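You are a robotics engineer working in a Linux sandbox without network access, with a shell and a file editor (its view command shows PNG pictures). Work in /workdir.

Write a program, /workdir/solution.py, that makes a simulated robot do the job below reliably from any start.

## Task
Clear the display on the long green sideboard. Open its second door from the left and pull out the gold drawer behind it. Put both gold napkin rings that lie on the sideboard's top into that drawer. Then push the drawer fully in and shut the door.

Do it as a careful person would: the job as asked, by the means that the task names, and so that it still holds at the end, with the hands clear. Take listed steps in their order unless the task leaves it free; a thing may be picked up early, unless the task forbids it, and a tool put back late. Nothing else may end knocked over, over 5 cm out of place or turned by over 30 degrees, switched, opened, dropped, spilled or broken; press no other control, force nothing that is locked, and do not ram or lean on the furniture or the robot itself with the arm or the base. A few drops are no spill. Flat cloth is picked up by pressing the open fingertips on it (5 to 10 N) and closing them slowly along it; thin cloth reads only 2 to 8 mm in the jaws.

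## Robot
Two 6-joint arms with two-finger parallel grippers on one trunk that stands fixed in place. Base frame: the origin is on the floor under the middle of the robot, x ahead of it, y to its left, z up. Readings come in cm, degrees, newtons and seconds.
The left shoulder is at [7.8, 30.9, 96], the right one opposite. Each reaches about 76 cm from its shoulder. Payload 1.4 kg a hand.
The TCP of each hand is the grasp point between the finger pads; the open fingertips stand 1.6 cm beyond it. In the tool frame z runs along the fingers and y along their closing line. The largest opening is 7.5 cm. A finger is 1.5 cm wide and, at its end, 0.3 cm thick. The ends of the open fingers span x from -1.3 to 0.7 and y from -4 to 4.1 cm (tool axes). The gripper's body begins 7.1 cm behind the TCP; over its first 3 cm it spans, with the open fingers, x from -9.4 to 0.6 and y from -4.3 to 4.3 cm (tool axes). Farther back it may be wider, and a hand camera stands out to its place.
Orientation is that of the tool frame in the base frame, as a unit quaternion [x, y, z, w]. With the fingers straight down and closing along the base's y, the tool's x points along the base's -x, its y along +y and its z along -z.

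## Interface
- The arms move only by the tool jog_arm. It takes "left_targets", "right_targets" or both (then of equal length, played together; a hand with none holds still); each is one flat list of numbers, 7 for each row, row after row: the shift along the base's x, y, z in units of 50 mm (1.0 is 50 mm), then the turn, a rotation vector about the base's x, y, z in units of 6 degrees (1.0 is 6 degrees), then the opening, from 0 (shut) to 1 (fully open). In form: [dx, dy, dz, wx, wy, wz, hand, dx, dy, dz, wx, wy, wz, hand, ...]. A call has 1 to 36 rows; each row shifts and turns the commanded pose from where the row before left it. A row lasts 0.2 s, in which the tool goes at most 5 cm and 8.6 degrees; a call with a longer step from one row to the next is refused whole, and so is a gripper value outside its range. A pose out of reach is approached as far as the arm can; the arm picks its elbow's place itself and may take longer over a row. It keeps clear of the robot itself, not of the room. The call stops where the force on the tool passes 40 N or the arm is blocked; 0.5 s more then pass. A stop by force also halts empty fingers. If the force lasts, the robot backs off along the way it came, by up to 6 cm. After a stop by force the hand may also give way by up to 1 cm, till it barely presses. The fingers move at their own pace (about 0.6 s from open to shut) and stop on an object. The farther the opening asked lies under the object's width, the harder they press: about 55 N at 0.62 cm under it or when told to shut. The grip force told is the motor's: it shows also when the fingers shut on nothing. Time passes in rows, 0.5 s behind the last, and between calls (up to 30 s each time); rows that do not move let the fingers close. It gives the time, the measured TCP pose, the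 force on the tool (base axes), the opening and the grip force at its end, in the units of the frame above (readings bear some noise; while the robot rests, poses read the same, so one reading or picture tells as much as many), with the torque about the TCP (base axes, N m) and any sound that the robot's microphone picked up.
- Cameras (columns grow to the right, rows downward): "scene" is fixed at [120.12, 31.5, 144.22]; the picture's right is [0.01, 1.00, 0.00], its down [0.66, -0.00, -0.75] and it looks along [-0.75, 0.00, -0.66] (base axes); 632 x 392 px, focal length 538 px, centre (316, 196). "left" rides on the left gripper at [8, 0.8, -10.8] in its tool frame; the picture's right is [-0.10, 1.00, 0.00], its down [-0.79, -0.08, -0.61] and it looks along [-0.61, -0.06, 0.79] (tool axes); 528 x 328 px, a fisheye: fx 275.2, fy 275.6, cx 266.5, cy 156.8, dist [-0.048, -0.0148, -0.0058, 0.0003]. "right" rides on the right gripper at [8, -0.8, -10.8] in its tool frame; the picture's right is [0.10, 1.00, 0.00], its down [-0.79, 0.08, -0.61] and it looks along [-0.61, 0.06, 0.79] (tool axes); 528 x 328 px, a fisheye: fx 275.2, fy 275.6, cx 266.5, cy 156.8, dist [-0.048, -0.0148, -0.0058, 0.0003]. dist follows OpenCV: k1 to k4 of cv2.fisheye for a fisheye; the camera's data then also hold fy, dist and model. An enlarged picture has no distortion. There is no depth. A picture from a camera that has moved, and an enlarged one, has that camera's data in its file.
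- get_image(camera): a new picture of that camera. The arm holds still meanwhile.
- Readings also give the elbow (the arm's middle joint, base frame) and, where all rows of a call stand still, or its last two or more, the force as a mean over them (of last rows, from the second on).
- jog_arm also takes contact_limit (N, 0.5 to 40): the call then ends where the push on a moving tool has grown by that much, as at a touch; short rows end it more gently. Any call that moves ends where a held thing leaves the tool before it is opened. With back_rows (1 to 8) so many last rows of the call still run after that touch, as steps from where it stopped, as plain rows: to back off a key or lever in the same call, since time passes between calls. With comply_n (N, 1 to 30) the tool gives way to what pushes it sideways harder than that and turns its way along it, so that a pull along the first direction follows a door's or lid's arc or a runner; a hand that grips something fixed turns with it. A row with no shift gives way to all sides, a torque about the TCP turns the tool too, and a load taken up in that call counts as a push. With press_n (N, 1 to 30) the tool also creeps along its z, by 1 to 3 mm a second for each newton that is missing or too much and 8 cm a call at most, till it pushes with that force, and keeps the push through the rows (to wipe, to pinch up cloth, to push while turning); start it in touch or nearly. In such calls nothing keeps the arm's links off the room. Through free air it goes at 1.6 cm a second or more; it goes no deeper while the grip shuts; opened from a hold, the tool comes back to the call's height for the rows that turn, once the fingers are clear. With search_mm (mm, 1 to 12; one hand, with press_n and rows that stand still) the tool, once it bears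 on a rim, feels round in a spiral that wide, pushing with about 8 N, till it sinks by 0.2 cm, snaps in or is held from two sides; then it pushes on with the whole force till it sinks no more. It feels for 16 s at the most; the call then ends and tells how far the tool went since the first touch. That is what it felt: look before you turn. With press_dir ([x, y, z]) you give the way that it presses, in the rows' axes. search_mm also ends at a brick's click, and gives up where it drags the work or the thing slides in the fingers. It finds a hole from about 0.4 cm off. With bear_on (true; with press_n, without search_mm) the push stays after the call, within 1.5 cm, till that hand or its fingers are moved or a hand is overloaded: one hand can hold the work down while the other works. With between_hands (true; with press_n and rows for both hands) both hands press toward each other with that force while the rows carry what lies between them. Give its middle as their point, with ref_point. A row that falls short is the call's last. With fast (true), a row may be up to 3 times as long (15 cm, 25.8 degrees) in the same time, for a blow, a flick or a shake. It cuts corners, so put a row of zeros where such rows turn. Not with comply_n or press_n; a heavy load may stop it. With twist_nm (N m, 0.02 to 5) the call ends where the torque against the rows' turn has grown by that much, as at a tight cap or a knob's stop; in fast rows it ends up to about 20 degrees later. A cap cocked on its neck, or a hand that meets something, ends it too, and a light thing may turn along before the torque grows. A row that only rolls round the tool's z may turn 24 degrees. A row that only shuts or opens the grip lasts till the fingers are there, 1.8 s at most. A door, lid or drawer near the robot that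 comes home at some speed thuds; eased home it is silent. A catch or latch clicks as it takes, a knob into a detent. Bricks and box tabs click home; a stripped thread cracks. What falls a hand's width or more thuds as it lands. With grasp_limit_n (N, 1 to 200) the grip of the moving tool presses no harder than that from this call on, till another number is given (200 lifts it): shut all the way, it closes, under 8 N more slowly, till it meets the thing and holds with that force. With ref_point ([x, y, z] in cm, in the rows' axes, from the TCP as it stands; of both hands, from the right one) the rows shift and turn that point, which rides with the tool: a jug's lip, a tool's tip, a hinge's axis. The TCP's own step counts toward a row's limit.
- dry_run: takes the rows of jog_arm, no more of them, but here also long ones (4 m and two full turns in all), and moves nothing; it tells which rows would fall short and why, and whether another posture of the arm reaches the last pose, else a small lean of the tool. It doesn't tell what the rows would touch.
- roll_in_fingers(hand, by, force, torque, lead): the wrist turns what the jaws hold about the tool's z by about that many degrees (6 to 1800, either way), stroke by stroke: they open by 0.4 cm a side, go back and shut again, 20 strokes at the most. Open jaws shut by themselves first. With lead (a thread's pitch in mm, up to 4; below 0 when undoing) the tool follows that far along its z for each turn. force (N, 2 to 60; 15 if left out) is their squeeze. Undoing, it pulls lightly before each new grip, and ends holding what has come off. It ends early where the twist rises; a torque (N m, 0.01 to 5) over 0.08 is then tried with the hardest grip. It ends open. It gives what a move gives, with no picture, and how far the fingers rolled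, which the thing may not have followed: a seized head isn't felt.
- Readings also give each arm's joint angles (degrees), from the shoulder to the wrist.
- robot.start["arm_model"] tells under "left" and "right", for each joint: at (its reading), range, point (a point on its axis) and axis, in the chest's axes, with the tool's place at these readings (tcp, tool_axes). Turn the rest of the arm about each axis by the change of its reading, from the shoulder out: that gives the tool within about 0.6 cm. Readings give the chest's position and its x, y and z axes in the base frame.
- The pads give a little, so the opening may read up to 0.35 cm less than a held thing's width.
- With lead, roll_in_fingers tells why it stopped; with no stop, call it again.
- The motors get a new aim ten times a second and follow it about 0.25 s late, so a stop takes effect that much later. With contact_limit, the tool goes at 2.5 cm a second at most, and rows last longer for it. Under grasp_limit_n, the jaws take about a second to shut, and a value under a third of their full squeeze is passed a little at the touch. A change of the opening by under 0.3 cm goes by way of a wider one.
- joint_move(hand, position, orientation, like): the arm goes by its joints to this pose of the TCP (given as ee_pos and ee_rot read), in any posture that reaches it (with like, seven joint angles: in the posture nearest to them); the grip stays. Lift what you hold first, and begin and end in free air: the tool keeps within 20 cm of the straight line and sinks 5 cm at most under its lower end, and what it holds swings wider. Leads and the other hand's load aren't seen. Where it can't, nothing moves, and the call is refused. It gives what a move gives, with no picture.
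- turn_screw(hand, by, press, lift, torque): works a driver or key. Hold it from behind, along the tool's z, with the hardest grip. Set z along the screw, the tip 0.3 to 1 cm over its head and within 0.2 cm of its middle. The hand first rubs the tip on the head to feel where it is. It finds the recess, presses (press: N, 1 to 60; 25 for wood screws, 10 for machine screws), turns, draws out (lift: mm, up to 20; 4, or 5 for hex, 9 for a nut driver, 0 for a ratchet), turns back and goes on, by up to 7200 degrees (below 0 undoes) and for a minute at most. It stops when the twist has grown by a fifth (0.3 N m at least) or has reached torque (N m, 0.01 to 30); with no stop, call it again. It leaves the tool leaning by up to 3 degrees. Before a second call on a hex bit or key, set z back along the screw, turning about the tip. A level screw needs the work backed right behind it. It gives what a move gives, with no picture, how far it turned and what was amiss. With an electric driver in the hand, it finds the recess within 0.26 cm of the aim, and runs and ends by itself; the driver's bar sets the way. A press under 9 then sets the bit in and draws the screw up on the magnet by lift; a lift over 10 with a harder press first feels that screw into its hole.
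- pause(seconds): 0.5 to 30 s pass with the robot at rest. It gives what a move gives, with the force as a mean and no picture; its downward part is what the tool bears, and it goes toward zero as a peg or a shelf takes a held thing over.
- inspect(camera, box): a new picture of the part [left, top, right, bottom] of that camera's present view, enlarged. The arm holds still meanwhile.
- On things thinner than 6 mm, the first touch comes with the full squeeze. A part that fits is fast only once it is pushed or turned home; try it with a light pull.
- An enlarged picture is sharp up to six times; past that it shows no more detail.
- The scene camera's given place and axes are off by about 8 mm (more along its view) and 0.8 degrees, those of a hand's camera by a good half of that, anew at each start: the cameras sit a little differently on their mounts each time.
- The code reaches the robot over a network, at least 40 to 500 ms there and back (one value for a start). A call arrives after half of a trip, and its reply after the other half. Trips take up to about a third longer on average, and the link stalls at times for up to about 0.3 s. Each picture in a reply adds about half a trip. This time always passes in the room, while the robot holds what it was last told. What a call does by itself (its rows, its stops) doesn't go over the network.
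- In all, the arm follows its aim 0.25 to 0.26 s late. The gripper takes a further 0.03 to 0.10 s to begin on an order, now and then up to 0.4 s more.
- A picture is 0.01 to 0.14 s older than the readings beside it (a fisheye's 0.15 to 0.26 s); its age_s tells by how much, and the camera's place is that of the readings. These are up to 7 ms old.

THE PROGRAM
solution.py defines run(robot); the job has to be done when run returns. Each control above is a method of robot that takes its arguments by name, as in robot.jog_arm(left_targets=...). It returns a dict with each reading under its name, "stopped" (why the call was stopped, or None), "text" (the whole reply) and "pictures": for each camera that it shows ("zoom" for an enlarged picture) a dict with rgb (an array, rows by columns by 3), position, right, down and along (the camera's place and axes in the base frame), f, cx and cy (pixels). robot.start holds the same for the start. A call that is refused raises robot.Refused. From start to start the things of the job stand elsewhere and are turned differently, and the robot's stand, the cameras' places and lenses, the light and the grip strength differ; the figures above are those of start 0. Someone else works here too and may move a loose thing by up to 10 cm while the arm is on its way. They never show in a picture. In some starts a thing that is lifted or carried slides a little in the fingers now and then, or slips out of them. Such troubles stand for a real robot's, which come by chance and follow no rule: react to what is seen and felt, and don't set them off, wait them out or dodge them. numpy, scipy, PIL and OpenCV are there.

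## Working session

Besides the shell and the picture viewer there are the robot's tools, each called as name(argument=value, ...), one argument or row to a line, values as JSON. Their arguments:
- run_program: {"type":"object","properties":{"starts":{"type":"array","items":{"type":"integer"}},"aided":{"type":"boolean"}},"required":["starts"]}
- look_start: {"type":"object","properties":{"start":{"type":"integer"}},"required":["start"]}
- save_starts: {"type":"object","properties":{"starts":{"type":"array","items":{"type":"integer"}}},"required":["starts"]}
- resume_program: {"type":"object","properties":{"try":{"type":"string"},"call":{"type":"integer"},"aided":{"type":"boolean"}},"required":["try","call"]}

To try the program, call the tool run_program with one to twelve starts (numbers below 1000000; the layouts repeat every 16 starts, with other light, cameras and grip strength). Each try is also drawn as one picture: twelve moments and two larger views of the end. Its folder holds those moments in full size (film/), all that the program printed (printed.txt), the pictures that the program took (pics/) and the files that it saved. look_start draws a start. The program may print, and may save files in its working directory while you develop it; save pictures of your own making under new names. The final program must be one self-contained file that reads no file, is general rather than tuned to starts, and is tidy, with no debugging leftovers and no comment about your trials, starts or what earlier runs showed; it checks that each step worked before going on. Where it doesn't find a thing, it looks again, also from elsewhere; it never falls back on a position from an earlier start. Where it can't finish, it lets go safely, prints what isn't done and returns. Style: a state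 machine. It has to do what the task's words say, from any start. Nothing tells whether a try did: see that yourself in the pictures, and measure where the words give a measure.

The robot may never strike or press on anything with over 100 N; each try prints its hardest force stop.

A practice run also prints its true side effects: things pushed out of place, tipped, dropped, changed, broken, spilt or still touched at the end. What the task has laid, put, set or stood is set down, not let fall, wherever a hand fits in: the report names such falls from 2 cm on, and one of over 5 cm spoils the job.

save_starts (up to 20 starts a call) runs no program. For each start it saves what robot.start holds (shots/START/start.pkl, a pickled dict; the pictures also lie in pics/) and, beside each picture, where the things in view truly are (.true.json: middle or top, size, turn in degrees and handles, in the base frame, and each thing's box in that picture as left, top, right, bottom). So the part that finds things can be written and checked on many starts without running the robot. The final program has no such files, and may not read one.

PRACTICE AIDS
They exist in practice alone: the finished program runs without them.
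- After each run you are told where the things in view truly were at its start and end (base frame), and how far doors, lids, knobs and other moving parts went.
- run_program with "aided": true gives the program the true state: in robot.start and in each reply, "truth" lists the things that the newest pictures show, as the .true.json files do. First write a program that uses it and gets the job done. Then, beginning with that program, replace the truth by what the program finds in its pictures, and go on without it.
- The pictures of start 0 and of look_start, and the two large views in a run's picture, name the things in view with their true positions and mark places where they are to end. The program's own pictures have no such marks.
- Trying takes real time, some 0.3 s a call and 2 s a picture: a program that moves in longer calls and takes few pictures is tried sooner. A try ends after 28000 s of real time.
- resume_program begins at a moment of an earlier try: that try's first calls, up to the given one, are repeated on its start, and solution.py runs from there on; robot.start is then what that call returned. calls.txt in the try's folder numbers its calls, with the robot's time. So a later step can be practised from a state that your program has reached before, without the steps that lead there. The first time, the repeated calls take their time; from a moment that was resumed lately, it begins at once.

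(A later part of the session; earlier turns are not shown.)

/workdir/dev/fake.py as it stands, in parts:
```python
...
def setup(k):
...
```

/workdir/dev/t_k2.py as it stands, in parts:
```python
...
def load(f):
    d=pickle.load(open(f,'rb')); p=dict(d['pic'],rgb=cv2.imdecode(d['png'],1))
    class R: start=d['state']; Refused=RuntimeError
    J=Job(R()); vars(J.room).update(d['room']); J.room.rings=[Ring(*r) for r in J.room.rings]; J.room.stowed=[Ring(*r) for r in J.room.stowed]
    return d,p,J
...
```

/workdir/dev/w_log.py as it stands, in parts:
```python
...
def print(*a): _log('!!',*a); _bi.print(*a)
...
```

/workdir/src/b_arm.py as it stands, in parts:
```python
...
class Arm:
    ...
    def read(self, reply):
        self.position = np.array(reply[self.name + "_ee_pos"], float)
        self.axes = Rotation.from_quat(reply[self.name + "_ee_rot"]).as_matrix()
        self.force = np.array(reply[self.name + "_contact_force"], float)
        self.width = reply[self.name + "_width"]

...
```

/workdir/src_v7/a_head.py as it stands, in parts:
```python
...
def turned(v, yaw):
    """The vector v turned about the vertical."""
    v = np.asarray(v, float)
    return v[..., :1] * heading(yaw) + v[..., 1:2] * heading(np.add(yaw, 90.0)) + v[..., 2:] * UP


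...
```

run_program(
  starts=[32,33,35,41,43,45],
  aided=true,
)

```text
start 32: the program ran to its end; ended at 398 s after 243 calls; force stops 0; side effects: napkin ring tipped; napkin ring was dropped, not set down; napkin ring was dropped, not set down; napkin ring was let fall 15 cm into its place; picture: runs/049_start32/film.png
truly, at the start (base frame, cm): second sideboard door middle [57.3, 61.7, 48.4], turned to 0.0 degrees (shut 0.0, open 100.0); napkin ring middle [34.4, 69.8, 77.2], turned -10.0 degrees; napkin ring middle [27.8, 76.1, 77.2], turned 69.0 degrees; left marble lamp middle [9.8, 86.2, 114.3], turned 0.0 degrees; small marble obelisk middle [19.3, 82.0, 80.5], turned 0.0 degrees
truly, at the end (base frame, cm): second sideboard door middle [57.3, 61.6, 48.4], turned to 0.0 degrees (shut 0.0, open 100.0)
truly, parts that move: second sideboard door turns from 0 (shut) to 100 (open) degrees: 0 at the start, 0 to 83 on the way, 0 at the end; first sideboard door turns from 0 (shut) to 108 (open) degrees: 0 at the start, 0 to 0 on the way, 0 at the end; coaster drawer slides from 0 (shut) to 280 (open) mm: 0 at the start, 0 to 209.5 on the way, -0 at the end; napkin drawer slides from 0 (shut) to 280 (open) mm: 0 at the start, 0 to 0 on the way, 0 at the end; left lamp price tag turns from -2 (shut) to 150 (open) degrees: -0 at the start, -0 to -0 on the way, -0 at the end
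stow_ring: the left arm was stopped (stopped in row 4 (left hand): the held thing left the tool; the commanded pose is now the measured one)
stow_ring: FORCED drop
stow_ring: the left arm was stopped (stopped in row 2 (left hand): the held thing left the tool; the commanded pose is now the measured one)
stow_ring: FORCED drop
a ring is not seen anywhere within reach
Not done: set both rings down in the drawer

start 33: the program ran to its end; ended at 320 s after 173 calls; force stops 0; side effects: napkin ring was dropped, not set down; napkin ring was let fall 15 cm into its place; picture: runs/049_start33/film.png
truly, at the start (base frame, cm): second sideboard door middle [62.9, 31.3, 48.4], turned to 0.0 degrees (shut 0.0, open 100.0); napkin ring middle [67.1, 40.8, 77.2], turned -19.0 degrees; napkin ring middle [55.8, 57.9, 77.2], turned -105.0 degrees; small marble obelisk middle [51.9, 71.1, 80.5], turned -45.0 degrees; left lamp price tag middle [50.7, 78.3, 111.6], turned to -0.0 degrees (shut -2.0, open 150.0); left marble lamp middle [46.7, 82.3, 114.3], turned -45.0 degrees
truly, at the end (base frame, cm): second sideboard door middle [62.9, 31.3, 48.4], turned to 0.0 degrees (shut 0.0, open 100.0)
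truly, parts that move: second sideboard door turns from 0 (shut) to 100 (open) degrees: 0 at the start, 0 to 89 on the way, 0 at the end; left lamp price tag turns from -2 (shut) to 150 (open) degrees: -0 at the start, -0 to -0 on the way, -0 at the end; first sideboard door turns from 0 (shut) to 108 (open) degrees: 0 at the start, 0 to 0 on the way, 0 at the end; napkin drawer slides from 0 (shut) to 280 (open) mm: 0 at the start, 0 to 0 on the way, 0 at the end; coaster drawer slides from 0 (shut) to 280 (open) mm: 0 at the start, 0 to 240 on the way, -0 at the end
stow_ring: FORCED drop
pick_ring: the ring is not seen where it lay
stow_ring: FORCED drop
pick_ring: a ring is out of reach
a ring has fallen into the drawer and cannot be picked up again
Not done: set both rings down in the drawer

start 35: the program ran to its end; ended at 347 s after 178 calls; force stops 0; side effects: napkin ring tipped; napkin ring was dropped, not set down; napkin ring was dropped, not set down; napkin ring was let fall 14 cm into its place; napkin ring was let fall 12 cm into its place; picture: runs/049_start35/film.png
truly, at the start (base frame, cm): second sideboard door middle [55.8, 3.1, 48.4], turned to 0.0 degrees (shut 0.0, open 100.0); napkin ring middle [60.4, 14.4, 77.2], turned -127.0 degrees; napkin ring middle [50.3, 17.2, 77.2], turned -36.0 degrees; small marble obelisk middle [58.8, 36.1, 80.5], turned -45.0 degrees; left marble lamp middle [39.6, 54.0, 114.3], turned -45.0 degrees; left lamp price tag middle [43.7, 50.0, 111.6], turned to -0.0 degrees (shut -2.0, open 150.0)
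truly, at the end (base frame, cm): second sideboard door middle [55.8, 3.1, 48.4], turned to 0.0 degrees (shut 0.0, open 100.0); left marble lamp middle [39.6, 54.0, 114.3], turned -45.0 degrees; left lamp price tag middle [43.7, 50.0, 111.6], turned to -0.0 degrees (shut -2.0, open 150.0); small marble obelisk middle [58.8, 36.1, 80.5], turned -45.0 degrees
truly, parts that move: second sideboard door turns from 0 (shut) to 100 (open) degrees: 0 at the start, 0 to 90 on the way, 0 at the end; left lamp price tag turns from -2 (shut) to 150 (open) degrees: -0 at the start, -0 to -0 on the way, -0 at the end; first sideboard door turns from 0 (shut) to 108 (open) degrees: 0 at the start, 0 to 0 on the way, 0 at the end; coaster drawer slides from 0 (shut) to 280 (open) mm: 0 at the start, 0 to 238.9 on the way, -0 at the end; napkin drawer slides from 0 (shut) to 280 (open) mm: 0 at the start, 0 to 0 on the way, 0 at the end
pick_ring: the ring is not seen where it lay
pick_ring: the fingers did not get around the ring
stow_ring: FORCED drop
stow_ring: FORCED drop
a ring has fallen into the drawer and cannot be picked up again
Not done: set both rings down in the drawer

start 41: the program ran to its end; ended at 315 s after 174 calls; force stops 0; side effects: napkin ring was dropped, not set down; napkin ring was dropped, not set down; napkin ring was let fall 14 cm into its place; napkin ring was let fall 14 cm into its place; picture: runs/049_start41/film.png
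truly, at the start (base frame, cm): second sideboard door middle [52.3, 46.7, 48.4], turned to 0.0 degrees (shut 0.0, open 100.0); napkin ring middle [35.1, 61.0, 77.2], turned 141.0 degrees; napkin ring middle [26.6, 64.3, 77.2], turned 42.0 degrees; left lamp price tag middle [10.5, 71.2, 111.6], turned to -0.0 degrees (shut -2.0, open 150.0); small marble obelisk middle [17.2, 67.0, 80.5], turned 0.0 degrees; left marble lamp middle [4.8, 71.2, 114.3], turned 0.0 degrees
truly, at the end (base frame, cm): second sideboard door middle [52.3, 46.6, 48.4], turned to 0.0 degrees (shut 0.0, open 100.0); small marble obelisk middle [17.2, 67.0, 80.5], turned 0.0 degrees; left marble lamp middle [4.8, 71.2, 114.3], turned 0.0 degrees; left lamp price tag middle [10.5, 71.2, 111.6], turned to -0.0 degrees (shut -2.0, open 150.0)
truly, parts that move: second sideboard door turns from 0 (shut) to 100 (open) degrees: 0 at the start, 0 to 87 on the way, 0 at the end; left lamp price tag turns from -2 (shut) to 150 (open) degrees: -0 at the start, -0 to -0 on the way, -0 at the end; first sideboard door turns from 0 (shut) to 108 (open) degrees: 0 at the start, 0 to 0 on the way, 0 at the end; coaster drawer slides from 0 (shut) to 280 (open) mm: 0 at the start, 0 to 238.1 on the way, 0.1 at the end; napkin drawer slides from 0 (shut) to 280 (open) mm: 0 at the start, 0 to 0 on the way, 0 at the end
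stow_ring: FORCED drop
stow_ring: FORCED drop
pick_ring: a ring is out of reach
a ring has fallen into the drawer and cannot be picked up again
Not done: set both rings down in the drawer

start 43: the program ran to its end; ended at 391 s after 216 calls; force stops 0; side effects: napkin ring was dropped, not set down; napkin ring was let fall 14 cm into its place; picture: runs/049_start43/film.png
truly, at the start (base frame, cm): second sideboard door middle [59.4, 27.8, 48.4], turned to 0.0 degrees (shut 0.0, open 100.0); napkin ring middle [72.3, 27.9, 77.2], turned 138.0 degrees; napkin ring middle [61.0, 41.9, 77.2], turned 31.0 degrees; small marble obelisk middle [62.1, 53.9, 80.5], turned -45.0 degrees
truly, at the end (base frame, cm): second sideboard door middle [59.4, 27.8, 48.4], turned to 0.0 degrees (shut 0.0, open 100.0); napkin ring middle [72.7, 42.5, 77.2], turned 29.0 degrees
truly, parts that move: second sideboard door turns from 0 (shut) to 100 (open) degrees: 0 at the start, 0 to 90 on the way, 0 at the end; first sideboard door turns from 0 (shut) to 108 (open) degrees: 0 at the start, 0 to 0 on the way, 0 at the end; napkin drawer slides from 0 (shut) to 280 (open) mm: 0 at the start, 0 to 0 on the way, 0 at the end; coaster drawer slides from 0 (shut) to 280 (open) mm: 0 at the start, 0 to 237 on the way, -0 at the end; left lamp price tag turns from -2 (shut) to 150 (open) degrees: -0 at the start, -0 to -0 on the way, -0 at the end
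pick_ring: the ring is not seen where it lay
stow_ring: FORCED drop
pick_ring: the fingers missed the ring
a ring has fallen into the drawer and cannot be picked up again
pick_ring: a ring is out of reach
pick_ring: a ring is out of reach
a ring is not seen anywhere within reach
Not done: set both rings down in the drawer

start 45: the program ran to its end; ended at 330 s after 178 calls; force stops 0; side effects: napkin ring was dropped, not set down; napkin ring was dropped, not set down; napkin ring was let fall 13 cm into its place; napkin ring was let fall 14 cm into its place; picture: runs/049_start45/film.png
truly, at the start (base frame, cm): second sideboard door middle [62.9, 17.2, 48.4], turned to 0.0 degrees (shut 0.0, open 100.0); napkin ring middle [71.3, 26.0, 77.2], turned 42.0 degrees; napkin ring middle [70.6, 16.8, 77.2], turned -65.0 degrees
truly, at the end (base frame, cm): second sideboard door middle [62.9, 17.2, 48.4], turned to 0.0 degrees (shut 0.0, open 100.0); left marble lamp middle [46.6, 68.2, 114.3], turned -45.0 degrees; left lamp price tag middle [50.7, 64.1, 111.6], turned to -0.0 degrees (shut -2.0, open 150.0)
truly, parts that move: second sideboard door turns from 0 (shut) to 100 (open) degrees: 0 at the start, 0 to 90.1 on the way, 0 at the end; left lamp price tag turns from -2 (shut) to 150 (open) degrees: -0 at the start, -0 to -0 on the way, -0 at the end; first sideboard door turns from 0 (shut) to 108 (open) degrees: 0 at the start, 0 to 0 on the way, 0 at the end; coaster drawer slides from 0 (shut) to 280 (open) mm: 0 at the start, 0 to 235.4 on the way, -0 at the end; napkin drawer slides from 0 (shut) to 280 (open) mm: 0 at the start, 0 to 0 on the way, 0 at the end
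stow_ring: FORCED drop
stow_ring: FORCED drop
The job is done.
```

```bash
cd /workdir && for s in 43; do d=runs/049_start$s; echo "#### $d"; awk '/== find_rings/{c++} c>=1' $d/log.txt | sed -E 's/  +/ /g; s/\[ /[/g; s/ \]/]/g' | grep -vE "^ end" | awk '/== push_drawer/{exit} {print}' | cut -c1-190 | sed -n '1,130p'; done
```

```text
#### runs/049_start43
== find_rings #65
 -- survey #67 [[(([30.8, 11.6, 75.1]), 'flat')], []] orn [([6., 23.])] co [([4., -6.])] TRUE [([31.2, 12.1, 77.2]), ([13.3, 14. , 77.2])]
== pick_ring #67
 #68 124s l n=7 [11.6 10.8 85.8] lag [-0.1 -0.1 0.4] F [-3. -5. 0.] w 6.84 t30 e61 
 -- ring #70 [13.1 13.3 76.5] [0. 0. 1.] orn [([6., 23.])] TRUE [([31.2, 12.1, 77.2]), ([13.3, 14. , 77.2])]
 #71 127s l n=4 [12.2 11.9 81.4] lag [0. 0.1 0.6] F [-1. -1. 1.] w 6.84 t30 e61 
 #72 128s l n=1 [12.3 12. 81.2] lag [0.1 0.3 1.] F [-0. -0. 2.] w 6.84 t31 e62 
 #73 129s l n=1 [12.1 11.8 80.6] lag [0.1 0.2 0.8] F [-1. -3. 2.] w 6.84 t31 e63 
 -- measure_ring #75 raised 
!! pick_ring: the ring is not seen where it lay
== find_rings #75
 -- survey #77 [[(([18.1, 18.6, 76.1]), 'flat'), (([30.6, 11.5, 76.1]), 'flat')], []] orn [([6., 23.])] co [([4., -6.])] TRUE [([31.2, 12.1, 77.2]), ([18.2, 19.3, 77.2])]
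== pick_ring #77
 #78 135s l n=6 [28.2 7. 84.6] lag [-0.2 -0.1 0.5] F [-10. -6. 2.] w 6.84 t48 e55 
 -- ring #80 [30.9 11.8 75.9] [0. 0. 1.] orn [([6., 23.])] TRUE [([31.2, 12.1, 77.2]), ([18.2, 19.3, 77.2])]
 #81 138s l n=5 [29.6 9.3 79.8] lag [-0.2 -0.3 0.4] F [-8. -7. 1.] w 6.84 t48 e45 
 #82 139s l n=1 [30. 9.7 79.7] lag [0. -0.2 0.6] F [-6. -6. 1.] w 6.84 t48 e43 
 -- ring #84 [31. 12.4 76.] [0. 0. 1.] orn [([6., 23.])] TRUE [([31.2, 12.1, 77.2]), ([18.2, 19.3, 77.2])]
 #85 144s l n=8 [31.2 12.2 77.2] lag [0.2 -0.1 0.8] F [-11. -9. 2.] w 6.84 t49 e27 
 #86 144s l n=1 [30.8 12.1 76.6] lag [0.2 -0. 0.5] F [2. -1. 1.] w 6.84 t48 e30 
 #87 146s l n=3 [30.8 12.1 76.6] lag [0.2 -0. 0.5] F [-4. -3. 1.] w 4.61 t48 e29 
== forced drop
 #88 148s l n=4 [29.9 11.3 79.6] lag [-0.2 -0.1 -1.] F [3. 1. -0.] w 4.61 t47 e34 
 #89 150s l n=8 [25.4 -2.1 79.7] lag [-0.5 -0. -0.9] F [6. 4. -3.] w 4.61 t46 e89 
 #90 152s l n=4 [23.4 -7.4 80.2] lag [-0.2 0. -0.4] F [4. 3. -2.] w 6.01 t48 e105 ['heard: thud']
 #91 154s l n=3 [23.3 -7.5 80.1] lag [-0.2 0. -0.5] F [3. 2. -2.] w 0.0 t47 e105 
!! stow_ring: FORCED drop
== find_lost_ring #91
 #92 156s l n=9 [19.8 -11.2 81.7] lag [-0.1 0.1 0.3] F [-9. -5. 0.] w 7.49 t10 e70 
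 -- survey #94 [[(([18.1, 19.4, 75.]), 'flat')], [(([24.8, -3.4, 64.8]), 'flat')]] orn [([6., 23.])] co [([4., -6.])] TRUE [([25.9, -1.9, 65.2]), ([18.2, 19.3, 77.2])]
== find_rings #94
 -- survey #96 [[(([18.1, 19.3, 75.1]), 'flat')], [(([24.8, -3.3, 64.7]), 'flat')]] orn [([6., 23.])] co [([4., -6.])] TRUE [([25.9, -1.9, 65.2]), ([18.2, 19.3, 77.2])]
== pick_ring #96
 #97 164s l n=9 [21.2 -6. 74.9] lag [0.4 0.1 0.8] F [-0. -2. 4.] w 6.8 t49 e109 
 -- ring #99 [25.1 -2.1 63.6] [0. 0. 1.] orn [([6., 23.])] TRUE [([25.9, -1.9, 65.2]), ([18.2, 19.3, 77.2])]
== pick_ring #99
 #100 169s l n=9 [14.8 14.5 85.4] lag [-0. 0. 0.6] F [-3. -5. 1.] w 6.8 t46 e69 
 -- ring #102 [18.2 18.8 75.9] [0. 0. 1.] orn [([6., 23.])] TRUE [([25.9, -1.9, 65.2]), ([18.2, 19.3, 77.2])]
 #103 172s l n=5 [15.7 15.8 80.4] lag [-0.5 -0.1 0.4] F [-5. -6. 3.] w 6.8 t45 e65 
 #104 173s l n=1 [16.2 15.8 80.1] lag [-0.4 -0.1 0.5] F [-3. -4. 2.] w 6.8 t45 e64 
 -- ring #106 [18.5 19. 76.] [0. 0. 1.] orn [([6., 23.])] TRUE [([25.9, -1.9, 65.2]), ([18.2, 19.3, 77.2])]
 #107 177s l n=8 [17.8 17.9 77.6] lag [-0.2 0.2 0.6] F [-5. -5. 1.] w 6.8 t46 e54 
 #108 178s l n=1 [17.8 18. 77.6] lag [-0.1 0.4 0.9] F [-0. 1. 1.] w 6.8 t46 e54 
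 #109 179s l n=1 [17.5 17.5 76.9] lag [-0.2 0.2 0.5] F [-0. 0. 2.] w 6.8 t45 e56 
 #110 181s l n=3 [17.5 17.4 76.8] lag [-0.2 0.1 0.4] F [1. 2. 0.] w 0.0 t45 e57 
 #111 183s l n=3 [17.5 17.4 76.7] lag [-0.1 0.1 0.3] F [-2. -2. 0.] w 6.8 t45 e57 
!! pick_ring: the fingers missed the ring
 #112 185s l n=7 [14.6 13.3 81.] lag [-0.1 -0. -0.6] F [6. 8. -3.] w 6.8 t44 e75 
== find_rings #112
 -- survey #114 [[(([21.3, 22.3, 75.6]), 'flat')], []] orn [([6., 23.])] co [([4., -6.])] TRUE [([25.9, -1.9, 65.2]), ([21.2, 22.7, 77.2])]
 -- survey #116 [[], [(([26.5, -2.5, 65.2]), 'flat')]] orn [([6., 23.])] co [([5., -6.]), ([37., -6.])] TRUE [([25.9, -1.9, 65.2]), ([21.2, 22.7, 77.2])]
!! a ring has fallen into the drawer and cannot be picked up again
 #117 192s l n=12 [-6.1 -17.2 97.] lag [0.2 0.3 0.1] F [3. 1. -0.] w 6.8 t3 e102 
 -- survey #119 [[(([21.9, 22. , 77.2]), 'flat')], [(([26.5, -2.4, 65.2]), 'flat')]] orn [([6., 23.])] co [([5., -6.]), ([37., -6.])] TRUE [([25.9, -1.9, 65.2]), ([21.2, 22.7, 77.2])]
 #120 196s l n=10 [20.1 -8.5 82.3] lag [-0.4 0. 0.5] F [-9. -6. 1.] w 7.49 t0 e47 
 -- survey #122 [[], [(([25.1, -3.4, 65.2]), 'flat')]] orn [([6., 23.])] co [([35., -7.]), ([4., -6.])] TRUE [([25.9, -1.9, 65.2]), ([21.2, 22.7, 77.2])]
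 #123 200s l n=6 [11.8 6. 91.6] lag [0.1 -0.4 -0.8] F [3. 5. -1.] w 7.49 t19 e41 
 -- survey #125 [[(([20.9, 21.4, 75.8]), 'flat')], []] orn [([6., 23.])] co [([35., -7.]), ([4., -6.])] TRUE [([25.9, -1.9, 65.2]), ([21.2, 22.7, 77.2])]
 #126 205s l n=7 [-9.9 11.4 88.4] lag [-0.1 -0.1 -0.5] F [1. 7. 0.] w 7.49 t10 e50 
 -- survey #128 [[(([21.5, 21. , 77.]), 'flat')], []] orn [([6., 22.])] co [([35., -7.]), ([4., -6.])] TRUE [([25.9, -1.9, 65.2]), ([21.2, 22.7, 77.2])]
 #129 209s l n=11 [24.6 1.2 94.8] lag [-0.2 -0.2 -0.2] F [-5. -3. -2.] w 7.49 t30 e32 
 -- survey #131 [[(([20.6, 19.8, 77.4]), 'flat')], []] orn [([6., 22.])] co [([35., -7.]), ([4., -6.])] TRUE [([25.9, -1.9, 65.2]), ([21.2, 22.7, 77.2])]
== pick_ring #131
 #132 213s l n=5 [18.5 11.5 85.5] lag [0.2 -0.2 -0.1] F [7. 8. -1.] w 6.8 t45 e64 
 -- ring #134 [21. 22.4 75.6] [0. 0. 1.] orn [([6., 22.])] TRUE [([25.9, -1.9, 65.2]), ([21.2, 22.7, 77.2])]
== pick_ring #134
!! pick_ring: a ring is out of reach
 #135 218s l n=12 [-6.2 -17.3 97.] lag [0.1 0.2 0.1] F [2. -0. 1.] w 6.8 t3 e102 
== find_rings #135
 -- survey #137 [[(([21.2, 22. , 77.2]), 'flat')], [(([26.5, -2.4, 65.2]), 'flat')]] orn [([6., 23.])] co [([5., -6.]), ([37., -6.])] TRUE [([25.9, -1.9, 65.2]), ([21.2, 22.7, 77.2])]
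 -- survey #139 [[], [(([26.5, -2.5, 65.2]), 'flat')]] orn [([6., 23.])] co [([5., -6.]), ([37., -6.])] TRUE [([25.9, -1.9, 65.2]), ([21.2, 22.7, 77.2])]
 #140 224s l n=10 [20.1 -8.4 82.2] lag [-0.4 0.1 0.5] F [-7. -4. 1.] w 7.49 t1 e47 
 -- survey #142 [[], [(([25. , -3.5, 65.4]), 'flat')]] orn [([6., 23.])] co [([35., -7.]), ([4., -6.])] TRUE [([25.9, -1.9, 65.2]), ([21.2, 22.7, 77.2])]
 #143 228s l n=6 [11.8 6.1 91.5] lag [0. -0.3 -0.9] F [7. 7. 1.] w 7.49 t19 e42 
 -- survey #145 [[(([20.9, 21.4, 75.8]), 'flat')], []] orn [([6., 23.])] co [([35., -7.]), ([4., -6.])] TRUE [([25.9, -1.9, 65.2]), ([21.2, 22.7, 77.2])]
 #146 233s l n=7 [-9.9 11.4 88.3] lag [-0. -0. -0.6] F [2. 4. 1.] w 7.49 t10 e50 
 -- survey #148 [[(([21.5, 21.1, 76.9]), 'flat')], []] orn [([6., 22.])] co [([35., -7.]), ([4., -6.])] TRUE [([25.9, -1.9, 65.2]), ([21.2, 22.7, 77.2])]
 #149 237s l n=11 [24.6 1.2 95.] lag [-0.2 -0.1 0.] F [7. 5. 2.] w 7.49 t30 e31 
 -- survey #151 [[(([20.6, 19.8, 77.4]), 'flat')], []] orn [([5., 23.])] co [([35., -7.]), ([4., -6.])] TRUE [([25.9, -1.9, 65.2]), ([21.2, 22.7, 77.2])]
== pick_ring #151
 #152 241s l n=5 [18.5 11.5 85.2] lag [0.2 -0.2 -0.4] F [7. 8. -1.] w 6.8 t45 e64 
 -- ring #154 [21. 22.2 75.7] [0. 0. 1.] orn [([5., 23.])] TRUE [([25.9, -1.9, 65.2]), ([21.2, 22.7, 77.2])]
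== pick_ring #154
!! pick_ring: a ring is out of reach
 #155 246s l n=12 [-6.1 -17.2 96.9] lag [0.1 0.3 0.] F [3. 1. 2.] w 6.8 t3 e102 
== find_rings #155
 -- survey #157 [[(([21.2, 22. , 77.2]), 'flat')], [(([26.5, -2.5, 65.2]), 'flat')]] orn [([6., 23.])] co [([5., -6.]), ([37., -6.])] TRUE [([25.9, -1.9, 65.2]), ([21.2, 22.7, 77.2])]
 -- survey #159 [[], [(([26.5, -2.5, 65.2]), 'flat')]] orn [([6., 23.])] co [([5., -6.]), ([37., -6.])] TRUE [([25.9, -1.9, 65.2]), ([21.2, 22.7, 77.2])]
 #160 252s l n=10 [20.2 -8.4 82.3] lag [-0.3 0. 0.5] F [-9. -6. 0.] w 7.49 t0 e47 
 -- survey #162 [[], [(([25.1, -3.3, 65.1]), 'flat')]] orn [([6., 23.])] co [([35., -7.]), ([4., -6.])] TRUE [([25.9, -1.9, 65.2]), ([21.2, 22.7, 77.2])]
 #163 256s l n=6 [11.7 6.1 91.5] lag [-0. -0.2 -0.9] F [-4. -5. -4.] w 7.49 t19 e42 
 -- survey #165 [[(([20.9, 21.4, 75.8]), 'flat')], []] orn [([6., 23.])] co [([35., -7.]), ([4., -6.])] TRUE [([25.9, -1.9, 65.2]), ([21.2, 22.7, 77.2])]
 #166 260s l n=7 [-9.9 11.4 88.3] lag [-0. -0.1 -0.6] F [2. 4. -1.] w 7.49 t9 e50 
 -- survey #168 [[(([21.2, 20.9, 77.1]), 'flat')], []] orn [([6., 22.])] co [([35., -7.]), ([4., -6.])] TRUE [([25.9, -1.9, 65.2]), ([21.2, 22.7, 77.2])]
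 #169 265s l n=11 [24.5 1.3 94.8] lag [-0.2 -0.1 -0.2] F [-5. -4. -2.] w 7.49 t29 e31 
 -- survey #171 [[(([20.8, 21.6, 75.8]), 'flat')], []] orn [([6., 22.])] co [([35., -7.]), ([4., -6.])] TRUE [([25.9, -1.9, 65.2]), ([21.2, 22.7, 77.2])]
 #172 269s l n=8 [5.4 -8.5 81.5] lag [-0.1 -0.1 -0.2] F [-1. -3. -0.] w 7.49 t1 e89 
 -- survey #174 [[(([21.1, 21.9, 74.7]), 'flat')], [(([25.3, -3.3, 64.4]), 'flat')]] orn [([6., 22.])] co [([35., -7.]), ([4., -6.])] TRUE [([25.9, -1.9, 65.2]), ([21.2, 22.7, 77.2])]
 #175 273s l n=8 [31.9 -13.1 81.] lag [-0. -0.1 0.6] F [-10. -4. -0.] w 7.49 t20 e39 
 -- survey #177 [[(([21.1, 22.6, 75.7]), 'flat')], [(([24.9, -2.7, 65.]), 'flat')]] orn [([6., 22.])] co [([35., -7.]), ([4., -6.])] TRUE [([25.9, -1.9, 65.2]), ([21.2, 22.7, 77.2])]
 #178 280s l n=14 [2.3 16.9 91.8] lag [0.1 -0.1 0.8] F [1. 0. 2.] w 7.49 t30 e38 
 -- survey #180 [[], []] orn [([6., 22.])] co [([35., -7.]), ([4., -6.])] TRUE [([25.9, -1.9, 65.2]), ([21.2, 22.7, 77.2])]
 #181 284s l n=5 [-8.7 19.1 91.] lag [0. -0.1 -0.] F [-3. -12. -3.] w 7.49 t30 e30 
 -- survey #183 [[], []] orn [([6., 22.])] co [([35., -7.]), ([4., -6.])] TRUE [([25.9, -1.9, 65.2]), ([21.2, 22.7, 77.2])]
!! a ring is not seen anywhere within reach
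```

```bash
cd /workdir && for s in 32 33 41; do d=runs/049_start$s; echo "#### $d"; awk '/== find_rings/{c++} c>=1' $d/log.txt | sed -E 's/  +/ /g; s/\[ /[/g; s/ \]/]/g; s/orn .* TRUE/TRUE/; s/[()]//g' | grep -vE "^ end|^ #[0-9]+ .* e[0-9]+ $" | awk '/== push_drawer/{exit} {print}' | cut -c1-150 | sed -n '1,70p'; done
```

```text
#### runs/049_start32
== find_rings #68
 -- survey #70 [[[-0.3, 11.2, 77.4], 'flat', [-6.6, 16.8, 77.8], 'flat'], []] TRUE [[-0.8, 10.3, 77.2], [-7.4, 16.6, 77.2]]
== pick_ring #70
 -- ring #73 [-7.7 16.9 78.1] [0. 0. 1.] TRUE [[-0.8, 10.3, 77.2], [-7.4, 16.6, 77.2]]
 -- ring #77 [-7.9 16.9 78.] [0. 0. 1.] TRUE [[-0.8, 10.3, 77.2], [-7.4, 16.6, 77.2]]
== forced drop
 #80 131s l n=4 [-8. 15.8 82.1] lag [0. 0. 0.] F [-0. -0. 0.] w 0.0 t26 e65 ['stopped in row 4 left hand: the held thing left the tool; ']
!! stow_ring: the left arm was stopped stopped in row 4 left hand: the held thing left the tool; the commanded pose is now the measured one
== find_lost_ring #80
 -- survey #83 [[[-0.2, 11. , 77.4], 'flat', [-7. , 16.6, 77.7], 'flat'], []] TRUE [[-0.8, 10.3, 77.2], [-7.7, 16.2, 77.2]]
 -- survey #86 [[], []] TRUE [[-0.8, 10.3, 77.2], [-7.7, 16.2, 77.2]]
 -- survey #89 [[], []] TRUE [[-0.8, 10.3, 77.2], [-7.7, 16.2, 77.2]]
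== find_rings #89
 -- survey #91 [[], []] TRUE [[-0.8, 10.3, 77.2], [-7.7, 16.2, 77.2]]
== pick_ring #91
 -- ring #94 [-1.2 10.8 77.9] [0. 0. 1.] TRUE [[-0.8, 10.3, 77.2], [-7.7, 16.2, 77.2]]
 -- ring #98 [-1.3 10.7 77.9] [0. 0. 1.] TRUE [[-0.8, 10.3, 77.2], [-7.7, 16.2, 77.2]]
== forced drop
 #104 164s l n=3 [19.8 -7.8 83.3] lag [-0. 0.1 0.4] F [-6. -3. -1.] w 6.02 t31 e62 ['heard: thud']
!! stow_ring: FORCED drop
== find_lost_ring #106
 -- survey #109 [[[-7.1, 16.7, 77.7], 'flat'], [[17.2, -4.4, 65.8], 'flat']] TRUE [[17.2, -4.5, 65.2], [-7.7, 16.2, 77.2]]
== find_rings #109
 -- survey #111 [[[-7.1, 16.7, 77.6], 'flat'], [[17.2, -4.3, 65.7], 'flat']] TRUE [[17.2, -4.5, 65.2], [-7.7, 16.2, 77.2]]
== pick_ring #111
 -- ring #114 [17.1 -4.4 65.7] [0. 0. 1.] TRUE [[17.2, -4.5, 65.2], [-7.7, 16.2, 77.2]]
 -- ring #118 [17. -4.4 65.6] [0. 0. 1.] TRUE [[17.2, -4.5, 65.2], [-7.7, 16.2, 77.2]]
== stow_ring #120
== check_ring #126
 -- survey #129 [[], [[18.7, -5.6, 65.4], 'flat']] TRUE [[18.9, -6.2, 65.2], [-7.7, 16.2, 77.2]]
== find_rings #129
 -- survey #131 [[], [[18.7, -5.6, 65.4], 'flat']] TRUE [[18.9, -6.2, 65.2], [-7.7, 16.2, 77.2]]
== pick_ring #131
 -- ring #134 [-8.2 16.7 78.1] [0. 0. 1.] TRUE [[18.9, -6.2, 65.2], [-7.7, 16.2, 77.2]]
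 -- ring #137 [-8.4 16.6 78.] [0. 0. 1.] TRUE [[18.9, -6.2, 65.2], [-7.7, 16.2, 77.2]]
== forced drop
 #142 216s l n=18 [-8.7 16. 82.1] lag [0. 0. 0.] F [0. 0. 0.] w 0.0 t29 e74 ['stopped in row 2 left hand: the held thing left the tool; ']
!! stow_ring: the left arm was stopped stopped in row 2 left hand: the held thing left the tool; the commanded pose is now the measured one
== find_lost_ring #143
 -- survey #146 [[[-7.2, 16.2, 77.7], 'flat'], [[18.9, -5.8, 65.4], 'flat']] TRUE [[18.9, -6.2, 65.2], [-7.8, 15.7, 77.2]]
 -- survey #149 [[], [[18.8, -6.1, 65.3], 'flat']] TRUE [[18.9, -6.2, 65.2], [-7.8, 15.7, 77.2]]
 -- survey #152 [[], []] TRUE [[18.9, -6.2, 65.2], [-7.8, 15.7, 77.2]]
== find_rings #152
 -- survey #154 [[], []] TRUE [[18.9, -6.2, 65.2], [-7.8, 15.7, 77.2]]
 -- survey #156 [[], [[19.3, -5.9, 65.2], 'flat']] TRUE [[18.9, -6.2, 65.2], [-7.8, 15.7, 77.2]]
 -- survey #159 [[[-8. , 16.6, 77.2], 'flat'], [[19.2, -6.1, 65.2], 'flat']] TRUE [[18.9, -6.2, 65.2], [-7.8, 15.7, 77.2]]
== pick_ring #159
 -- ring #162 [-8.4 16.2 78.] [0. 0. 1.] TRUE [[18.9, -6.2, 65.2], [-7.8, 15.7, 77.2]]
 -- ring #166 [-8.5 16.2 78.] [0. 0. 1.] TRUE [[18.9, -6.2, 65.2], [-7.8, 15.7, 77.2]]
== forced drop
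 #171 259s l n=9 [27.5 -8.3 83.7] lag [0.2 -0. 0.7] F [-14. -5. -1.] w 6.05 t31 e18 ['heard: thud']
!! stow_ring: FORCED drop
== find_lost_ring #173
 -- survey #176 [[], [[19.3, -6.2, 65.3], 'flat']] TRUE [[19.4, -6.6, 65.2], [12.2, 10.5, 66.1]]
 -- survey #179 [[], [[19.1, -6.5, 65.2], 'flat']] TRUE [[19.4, -6.6, 65.2], [12.2, 10.5, 66.1]]
 -- survey #182 [[], []] TRUE [[19.4, -6.6, 65.2], [12.2, 10.5, 66.1]]
== find_rings #182
 -- survey #184 [[], []] TRUE [[19.4, -6.6, 65.2], [12.2, 10.5, 66.1]]
 -- survey #186 [[], [[20. , -7. , 65.2], 'flat']] TRUE [[19.4, -6.6, 65.2], [12.2, 10.5, 66.1]]
 -- survey #189 [[], [[19.6, -6.5, 65.2], 'flat']] TRUE [[19.4, -6.6, 65.2], [12.2, 10.5, 66.1]]
 -- survey #192 [[], [[19.3, -6.2, 65.3], 'flat']] TRUE [[19.4, -6.6, 65.2], [12.2, 10.5, 66.1]]
 -- survey #195 [[], []] TRUE [[19.4, -6.6, 65.2], [12.2, 10.5, 66.1]]
 -- survey #198 [[], []] TRUE [[19.4, -6.6, 65.2], [12.2, 10.5, 66.1]]
 -- survey #201 [[], []] TRUE [[19.4, -6.6, 65.2], [12.2, 10.5, 66.1]]
 -- survey #204 [[], [[18.8, -6.5, 65.5], 'flat']] TRUE [[19.4, -6.6, 65.2], [12.2, 10.5, 66.1]]
 -- survey #207 [[], []] TRUE [[19.4, -6.6, 65.2], [12.2, 10.5, 66.1]]
 -- survey #210 [[], []] TRUE [[19.4, -6.6, 65.2], [12.2, 10.5, 66.1]]
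 -- survey #213 [[], []] TRUE [[19.4, -6.6, 65.2], [12.2, 10.5, 66.1]]
!! a ring is not seen anywhere within reach
#### runs/049_start33
== find_rings #69
 -- survey #71 [[[18.7, 12.7, 76.5], 'flat'], []] TRUE [[18.4, 12.4, 77.2], [-1.7, 16.5, 77.2]]
== pick_ring #71
 -- ring #74 [-1.8 16.3 77.1] [0. 0. 1.] TRUE [[18.4, 12.4, 77.2], [-1.7, 16.5, 77.2]]
 -- ring #77 [-1.8 16.3 77.1] [0. 0. 1.] TRUE [[18.4, 12.4, 77.2], [-1.7, 16.5, 77.2]]
== forced drop
 #82 144s l n=8 [19.6 -9.7 81.8] lag [-0.1 0.1 -0.6] F [4. 4. 1.] w 6.03 t29 e85 ['heard: thud']
!! stow_ring: FORCED drop
== find_lost_ring #83
 -- survey #86 [[], [[12.8, -0.6, 65.4], 'flat']] TRUE [[18.4, 12.4, 77.2], [12.8, -0.1, 65.2]]
== find_rings #86
 -- survey #88 [[], [[12.8, -0.6, 65.5], 'flat']] TRUE [[18.4, 12.4, 77.2], [12.8, -0.1, 65.2]]
== pick_ring #88
 -- ring #91 [18.2 12.4 77.] [0. 0. 1.] TRUE [[18.4, 12.4, 77.2], [12.8, -0.1, 65.2]]
 -- measure_ring #94 raised 
!! pick_ring: the ring is not seen where it lay
== find_rings #94
 -- survey #96 [[[21.6, 16.2, 76.9], 'flat'], []] TRUE [[21.7, 16.3, 77.2], [12.8, -0.1, 65.2]]
== pick_ring #96
 -- ring #99 [21.8 16.1 77.] [0. 0. 1.] TRUE [[21.7, 16.3, 77.2], [12.8, -0.1, 65.2]]
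 -- ring #103 [21.6 16.3 76.9] [0. 0. 1.] TRUE [[21.7, 16.3, 77.2], [12.8, -0.1, 65.2]]
== forced drop
 #108 179s l n=6 [22.6 -7.7 81.4] lag [-0.1 0.1 -0.8] F [4. 5. -1.] w 6.02 t41 e90 ['heard: thud']
!! stow_ring: FORCED drop
== find_lost_ring #109
 -- survey #112 [[], [[12.8, -0.7, 65.5], 'flat', [18.8, -2.1, 65.1], 'flat']] TRUE [[18.9, -1.5, 65.2], [12.8, -0.1, 65.2]]
== find_rings #112
 -- survey #114 [[], [[12.8, -0.6, 65.5], 'flat', [18.8, -2.1, 65.1], 'flat']] TRUE [[18.9, -1.5, 65.2], [12.8, -0.1, 65.2]]
== pick_ring #114
 -- ring #117 [18.6 -1.2 67.] [0. 0. 1.] TRUE [[18.9, -1.5, 65.2], [12.8, -0.1, 65.2]]
== pick_ring #117
!! pick_ring: a ring is out of reach
== find_rings #117
 -- survey #119 [[], []] TRUE [[18.9, -1.5, 65.2], [12.8, -0.1, 65.2]]
 -- survey #121 [[], [[19.5, -2. , 65.2], 'flat', [12.5, -0.3, 65.2], 'flat']] TRUE [[18.9, -1.5, 65.2], [12.8, -0.1, 65.2]]
== pick_ring #121
 -- ring #124 [18.8 -1.3 66.2] [0. 0. 1.] TRUE [[18.9, -1.5, 65.2], [12.8, -0.1, 65.2]]
 -- ring #128 [18.8 -1.3 65.5] [0. 0. 1.] TRUE [[18.9, -1.5, 65.2], [12.8, -0.1, 65.2]]
== stow_ring #131
== check_ring #136
 -- survey #139 [[], [[16.2, -11.9, 65.3], 'flat']] TRUE [[16.4, -11.3, 65.2], [12.8, -0.1, 65.2]]
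== find_rings #139
 -- survey #141 [[], [[16.2, -11.9, 65.3], 'flat']] TRUE [[16.4, -11.3, 65.2], [12.8, -0.1, 65.2]]
 -- survey #143 [[], [[13.1, -0.4, 65.2], 'flat', [16.7, -11.5, 65.2], 'flat']] TRUE [[16.4, -11.3, 65.2], [12.8, -0.1, 65.2]]
!! a ring has fallen into the drawer and cannot be picked up again
#### runs/049_start41
== find_rings #74
 -- survey #76 [[[-2.9, 22.1, 77.4], 'flat'], []] TRUE [[5.1, 17.6, 77.2], [-3.5, 20.8, 77.2]]
== pick_ring #76
 -- ring #79 [4.4 16.6 76.8] [0. 0. 1.] TRUE [[5.1, 17.6, 77.2], [-3.5, 20.8, 77.2]]
 -- ring #83 [4.6 16.7 76.8] [0. 0. 1.] TRUE [[5.1, 17.6, 77.2], [-3.5, 20.8, 77.2]]
== forced drop
 #89 142s l n=3 [19.9 -8.7 82.2] lag [0. 0.1 0.3] F [-6. 1. -0.] w 5.96 t30 e95 ['heard: thud']
!! stow_ring: FORCED drop
== find_lost_ring #90
 -- survey #93 [[[-2.9, 22.1, 77.5], 'flat'], [[16.8, -5.2, 65.3], 'flat']] TRUE [[17.6, -4.7, 65.2], [-3.5, 20.8, 77.2]]
== find_rings #93
 -- survey #95 [[[-2.9, 22.1, 77.5], 'flat'], [[16.9, -5.2, 65.3], 'flat']] TRUE [[17.6, -4.7, 65.2], [-3.5, 20.8, 77.2]]
== pick_ring #95
 -- ring #98 [16.8 -4.7 64.7] [0. 0. 1.] TRUE [[17.6, -4.7, 65.2], [-3.5, 20.8, 77.2]]
 -- ring #101 [17.1 -4.7 64.5] [0. 0. 1.] TRUE [[17.6, -4.7, 65.2], [-3.5, 20.8, 77.2]]
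== stow_ring #104
== check_ring #109
 -- survey #112 [[], [[17.5, -6.8, 65.], 'flat']] TRUE [[18.6, -6.5, 65.2], [-3.5, 20.8, 77.2]]
== find_rings #112
 -- survey #114 [[], [[17.5, -6.8, 65.], 'flat']] TRUE [[18.6, -6.5, 65.2], [-3.5, 20.8, 77.2]]
== pick_ring #114
 -- ring #117 [-3.9 19.6 76.9] [0. 0. 1.] TRUE [[18.6, -6.5, 65.2], [-3.5, 20.8, 77.2]]
== pick_ring #117
 -- ring #120 [-3.9 19.6 76.7] [0. 0. 1.] TRUE [[18.6, -6.5, 65.2], [-3.5, 20.8, 77.2]]
 -- ring #124 [-3.7 19.7 76.7] [0. 0. 1.] TRUE [[18.6, -6.5, 65.2], [-3.5, 20.8, 77.2]]
== forced drop
 #129 202s l n=10 [27.1 -10.7 82.2] lag [0.2 0.2 0.5] F [-8. 0. 0.] w 6.03 t30 e72 ['heard: thud']
!! stow_ring: FORCED drop
== find_lost_ring #131
 -- survey #134 [[], [[16.4, -0.4, 65.8], 'flat', [17.7, -7.2, 65.8], 'flat']] TRUE [[18.6, -6.5, 65.2], [16.8, 0.4, 65.2]]
== find_rings #134
 -- survey #136 [[], [[16.4, -0.4, 65.8], 'flat', [17.7, -7.1, 65.7], 'flat']] TRUE [[18.6, -6.5, 65.2], [16.8, 0.4, 65.2]]
== pick_ring #136
 -- ring #139 [16.6 0.9 67.4] [0. 0. 1.] TRUE [[18.6, -6.5, 65.2], [16.8, 0.4, 65.2]]
== pick_ring #139
!! pick_ring: a ring is out of reach
== find_rings #139
 -- survey #141 [[], [[17.9, -6.5, 64.2], 'flat']] TRUE [[18.6, -6.5, 65.2], [16.8, 0.4, 65.2]]
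 -- survey #143 [[], [[18.7, -7.5, 65.2], 'flat', [17. , -0.5, 65.2], 'flat']] TRUE [[18.6, -6.5, 65.2], [16.8, 0.4, 65.2]]
!! a ring has fallen into the drawer and cannot be picked up again
```

```bash
cd /workdir && cat > dev/t_vase.py <<'E'
import sys; sys.argv=sys.argv[:1]
exec(open('dev/fake.py').read().split("if __name__")[0])
import glob
for k in range(16):
    setup(k); T={}
    for f in glob.glob(f'shots/{k}/pics/*.true.json')+glob.glob(f'shots/{k+16}/pics/*.true.json')+glob.glob(f'shots/{k+32}/pics/*.true.json'):
        for t in json.load(open(f))['things']: T[t['name']]=t
    print(k,YAW,[(n,turned(np.array(t['centre'])-ORG*[1,1,0],-YAW).round(1).tolist(),t.get('size')) for n,t in T.items() if not any(w in n for w in('door','ring','drawer','obel','tag'))])
E
python3 dev/t_vase.py; ls runs/049_start43/pics | head -60 | tr '\n' ' '; ls runs/049_start43/*.pkl | tr '\n' ' '
```

```text
0 0.0 [('left marble lamp', [-25.4, 26.9, 114.3], [12.1, 11.5, 76.6])]
1 -45.0 [('left marble lamp', [-25.4, 26.9, 114.3], [12.1, 11.5, 76.6])]
2 -45.0 [('left marble lamp', [-25.5, 26.9, 114.3], [12.1, 11.5, 76.6]), ('tall glass vase', [24.8, 29.9, 97.1], [23.7, 23.2, 42.3])]
3 -45.0 [('left marble lamp', [-25.5, 26.9, 114.3], [12.1, 11.5, 76.6]), ('tall glass vase', [24.8, 29.9, 97.1], [23.7, 23.2, 42.3])]
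4 -45.0 [('left marble lamp', [-25.5, 26.9, 114.3], [12.1, 11.5, 76.6]), ('tall glass vase', [24.8, 29.9, 97.1], [23.7, 23.2, 42.3])]
5 -45.0 []
6 -45.0 [('left marble lamp', [-25.4, 26.9, 114.3], [12.1, 11.5, 76.6])]
7 -45.0 [('left marble lamp', [-25.5, 26.9, 114.3], [12.1, 11.5, 76.6])]
8 -45.0 [('left marble lamp', [-25.5, 26.9, 114.3], [12.1, 11.5, 76.6])]
9 0.0 [('left marble lamp', [-25.4, 26.9, 114.3], [12.1, 11.5, 76.6])]
10 -90.0 []
11 -45.0 []
12 -45.0 [('left marble lamp', [-25.4, 26.9, 114.3], [12.1, 11.5, 76.6])]
13 -45.0 []
14 -45.0 [('left marble lamp', [-25.4, 26.9, 114.3], [12.1, 11.5, 76.6])]
15 -45.0 [('left marble lamp', [-25.5, 26.9, 114.3], [12.1, 11.5, 76.6]), ('tall glass vase', [24.8, 29.9, 97.1], [23.7, 23.2, 42.3])]
000_left.json 000_left.png 000_right.json 000_right.png 000_scene.json 000_scene.png 002_scene.json 002_scene.png 007_scene.json 007_scene.png 010_left.json 010_left.png 014_left.json 014_left.png 027_left.json 027_left.png 043_left.json 043_left.png 046_left.json 046_left.png 050_left.json 050_left.png 053_left.json 053_left.png 061_left.json 061_left.png 077_left.json 077_left.png 082_left.json 082_left.png 084_left.json 084_left.png 088_left.json 088_left.png 093_left.json 093_left.png 095_left.json 095_left.png 099_left.json 099_left.png 103_left.json 103_left.png 115_left.json 115_left.png 117_left.json 117_left.png 121_left.json 121_left.png 124_left.json 124_left.png 129_left.json 129_left.png 138_left.json 138_left.png 140_scene.json 140_scene.png 143_scene.json 143_scene.png 146_left.json 146_left.png runs/049_start43/v002_find_sideboard.pkl runs/049_start43/v006_find_sideboard.pkl runs/049_start43/v009_pull_door_ajar.pkl runs/049_start43/v012_pull_door_ajar.pkl runs/049_start43/v022_check_door_open.pkl runs/049_start43/v033_check_door_open.pkl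 runs/049_start43/v036_check_door_open.pkl runs/049_start43/v039_grip_knob.pkl runs/049_start43/v042_grip_knob.pkl runs/049_start43/v048_grip_knob.pkl runs/049_start43/v061_check_drawer_out.pkl runs/049_start43/v065_check_drawer_out.pkl runs/049_start43/v067_find_rings.pkl runs/049_start43/v070_pick_ring.pkl runs/049_start43/v075_pick_ring.pkl runs/049_start43/v077_find_rings.pkl runs/049_start43/v080_pick_ring.pkl runs/049_start43/v084_pick_ring.pkl runs/049_start43/v094_find_lost_ring.pkl runs/049_start43/v096_find_rings.pkl runs/049_start43/v099_pick_ring.pkl runs/049_start43/v102_pick_ring.pkl runs/049_start43/v106_pick_ring.pkl runs/049_start43/v114_find_rings.pkl runs/049_start43/v116_find_rings.pkl runs/049_start43/v119_find_rings.pkl runs/049_start43/v122_find_rings.pkl runs/049_start43/v125_find_rings.pkl runs/049_start43/v128_find_rings.pkl runs/049_start43/v131_find_rings.pkl runs/049_start43/v134_pick_ring.pkl runs/049_start43/v137_find_rings.pkl runs/049_start43/v139_find_rings.pkl runs/049_start43/v142_find_rings.pkl runs/049_start43/v145_find_rings.pkl runs/049_start43/v148_find_rings.pkl runs/049_start43/v151_find_rings.pkl runs/049_start43/v154_pick_ring.pkl runs/049_start43/v157_find_rings.pkl runs/049_start43/v159_find_rings.pkl runs/049_start43/v162_find_rings.pkl runs/049_start43/v165_find_rings.pkl runs/049_start43/v168_find_rings.pkl runs/049_start43/v171_find_rings.pkl runs/049_start43/v174_find_rings.pkl runs/049_start43/v177_find_rings.pkl runs/049_start43/v180_find_rings.pkl runs/049_start43/v183_find_rings.pkl runs/049_start43/v199_check_drawer_in.pkl runs/049_start43/v215_check_door_shut.pkl 
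```

```bash
cd /workdir && python3 - <<'E'
import pickle,cv2,numpy as np
ims=[]
for n in ('v102_pick_ring','v106_pick_ring','v114_find_rings','v125_find_rings','v131_find_rings','v134_pick_ring'):
    d=pickle.load(open(f'runs/049_start43/{n}.pkl','rb')); im=cv2.imdecode(d['png'],1)[:,:,::-1].copy()
    cv2.putText(im,n,(5,15),0,0.5,(0,0,255),1); ims.append(im)
cv2.imwrite('v/a.png',np.vstack([np.hstack(ims[:2]),np.hstack(ims[2:4]),np.hstack(ims[4:])]))
E
```

```text
(no output)
```

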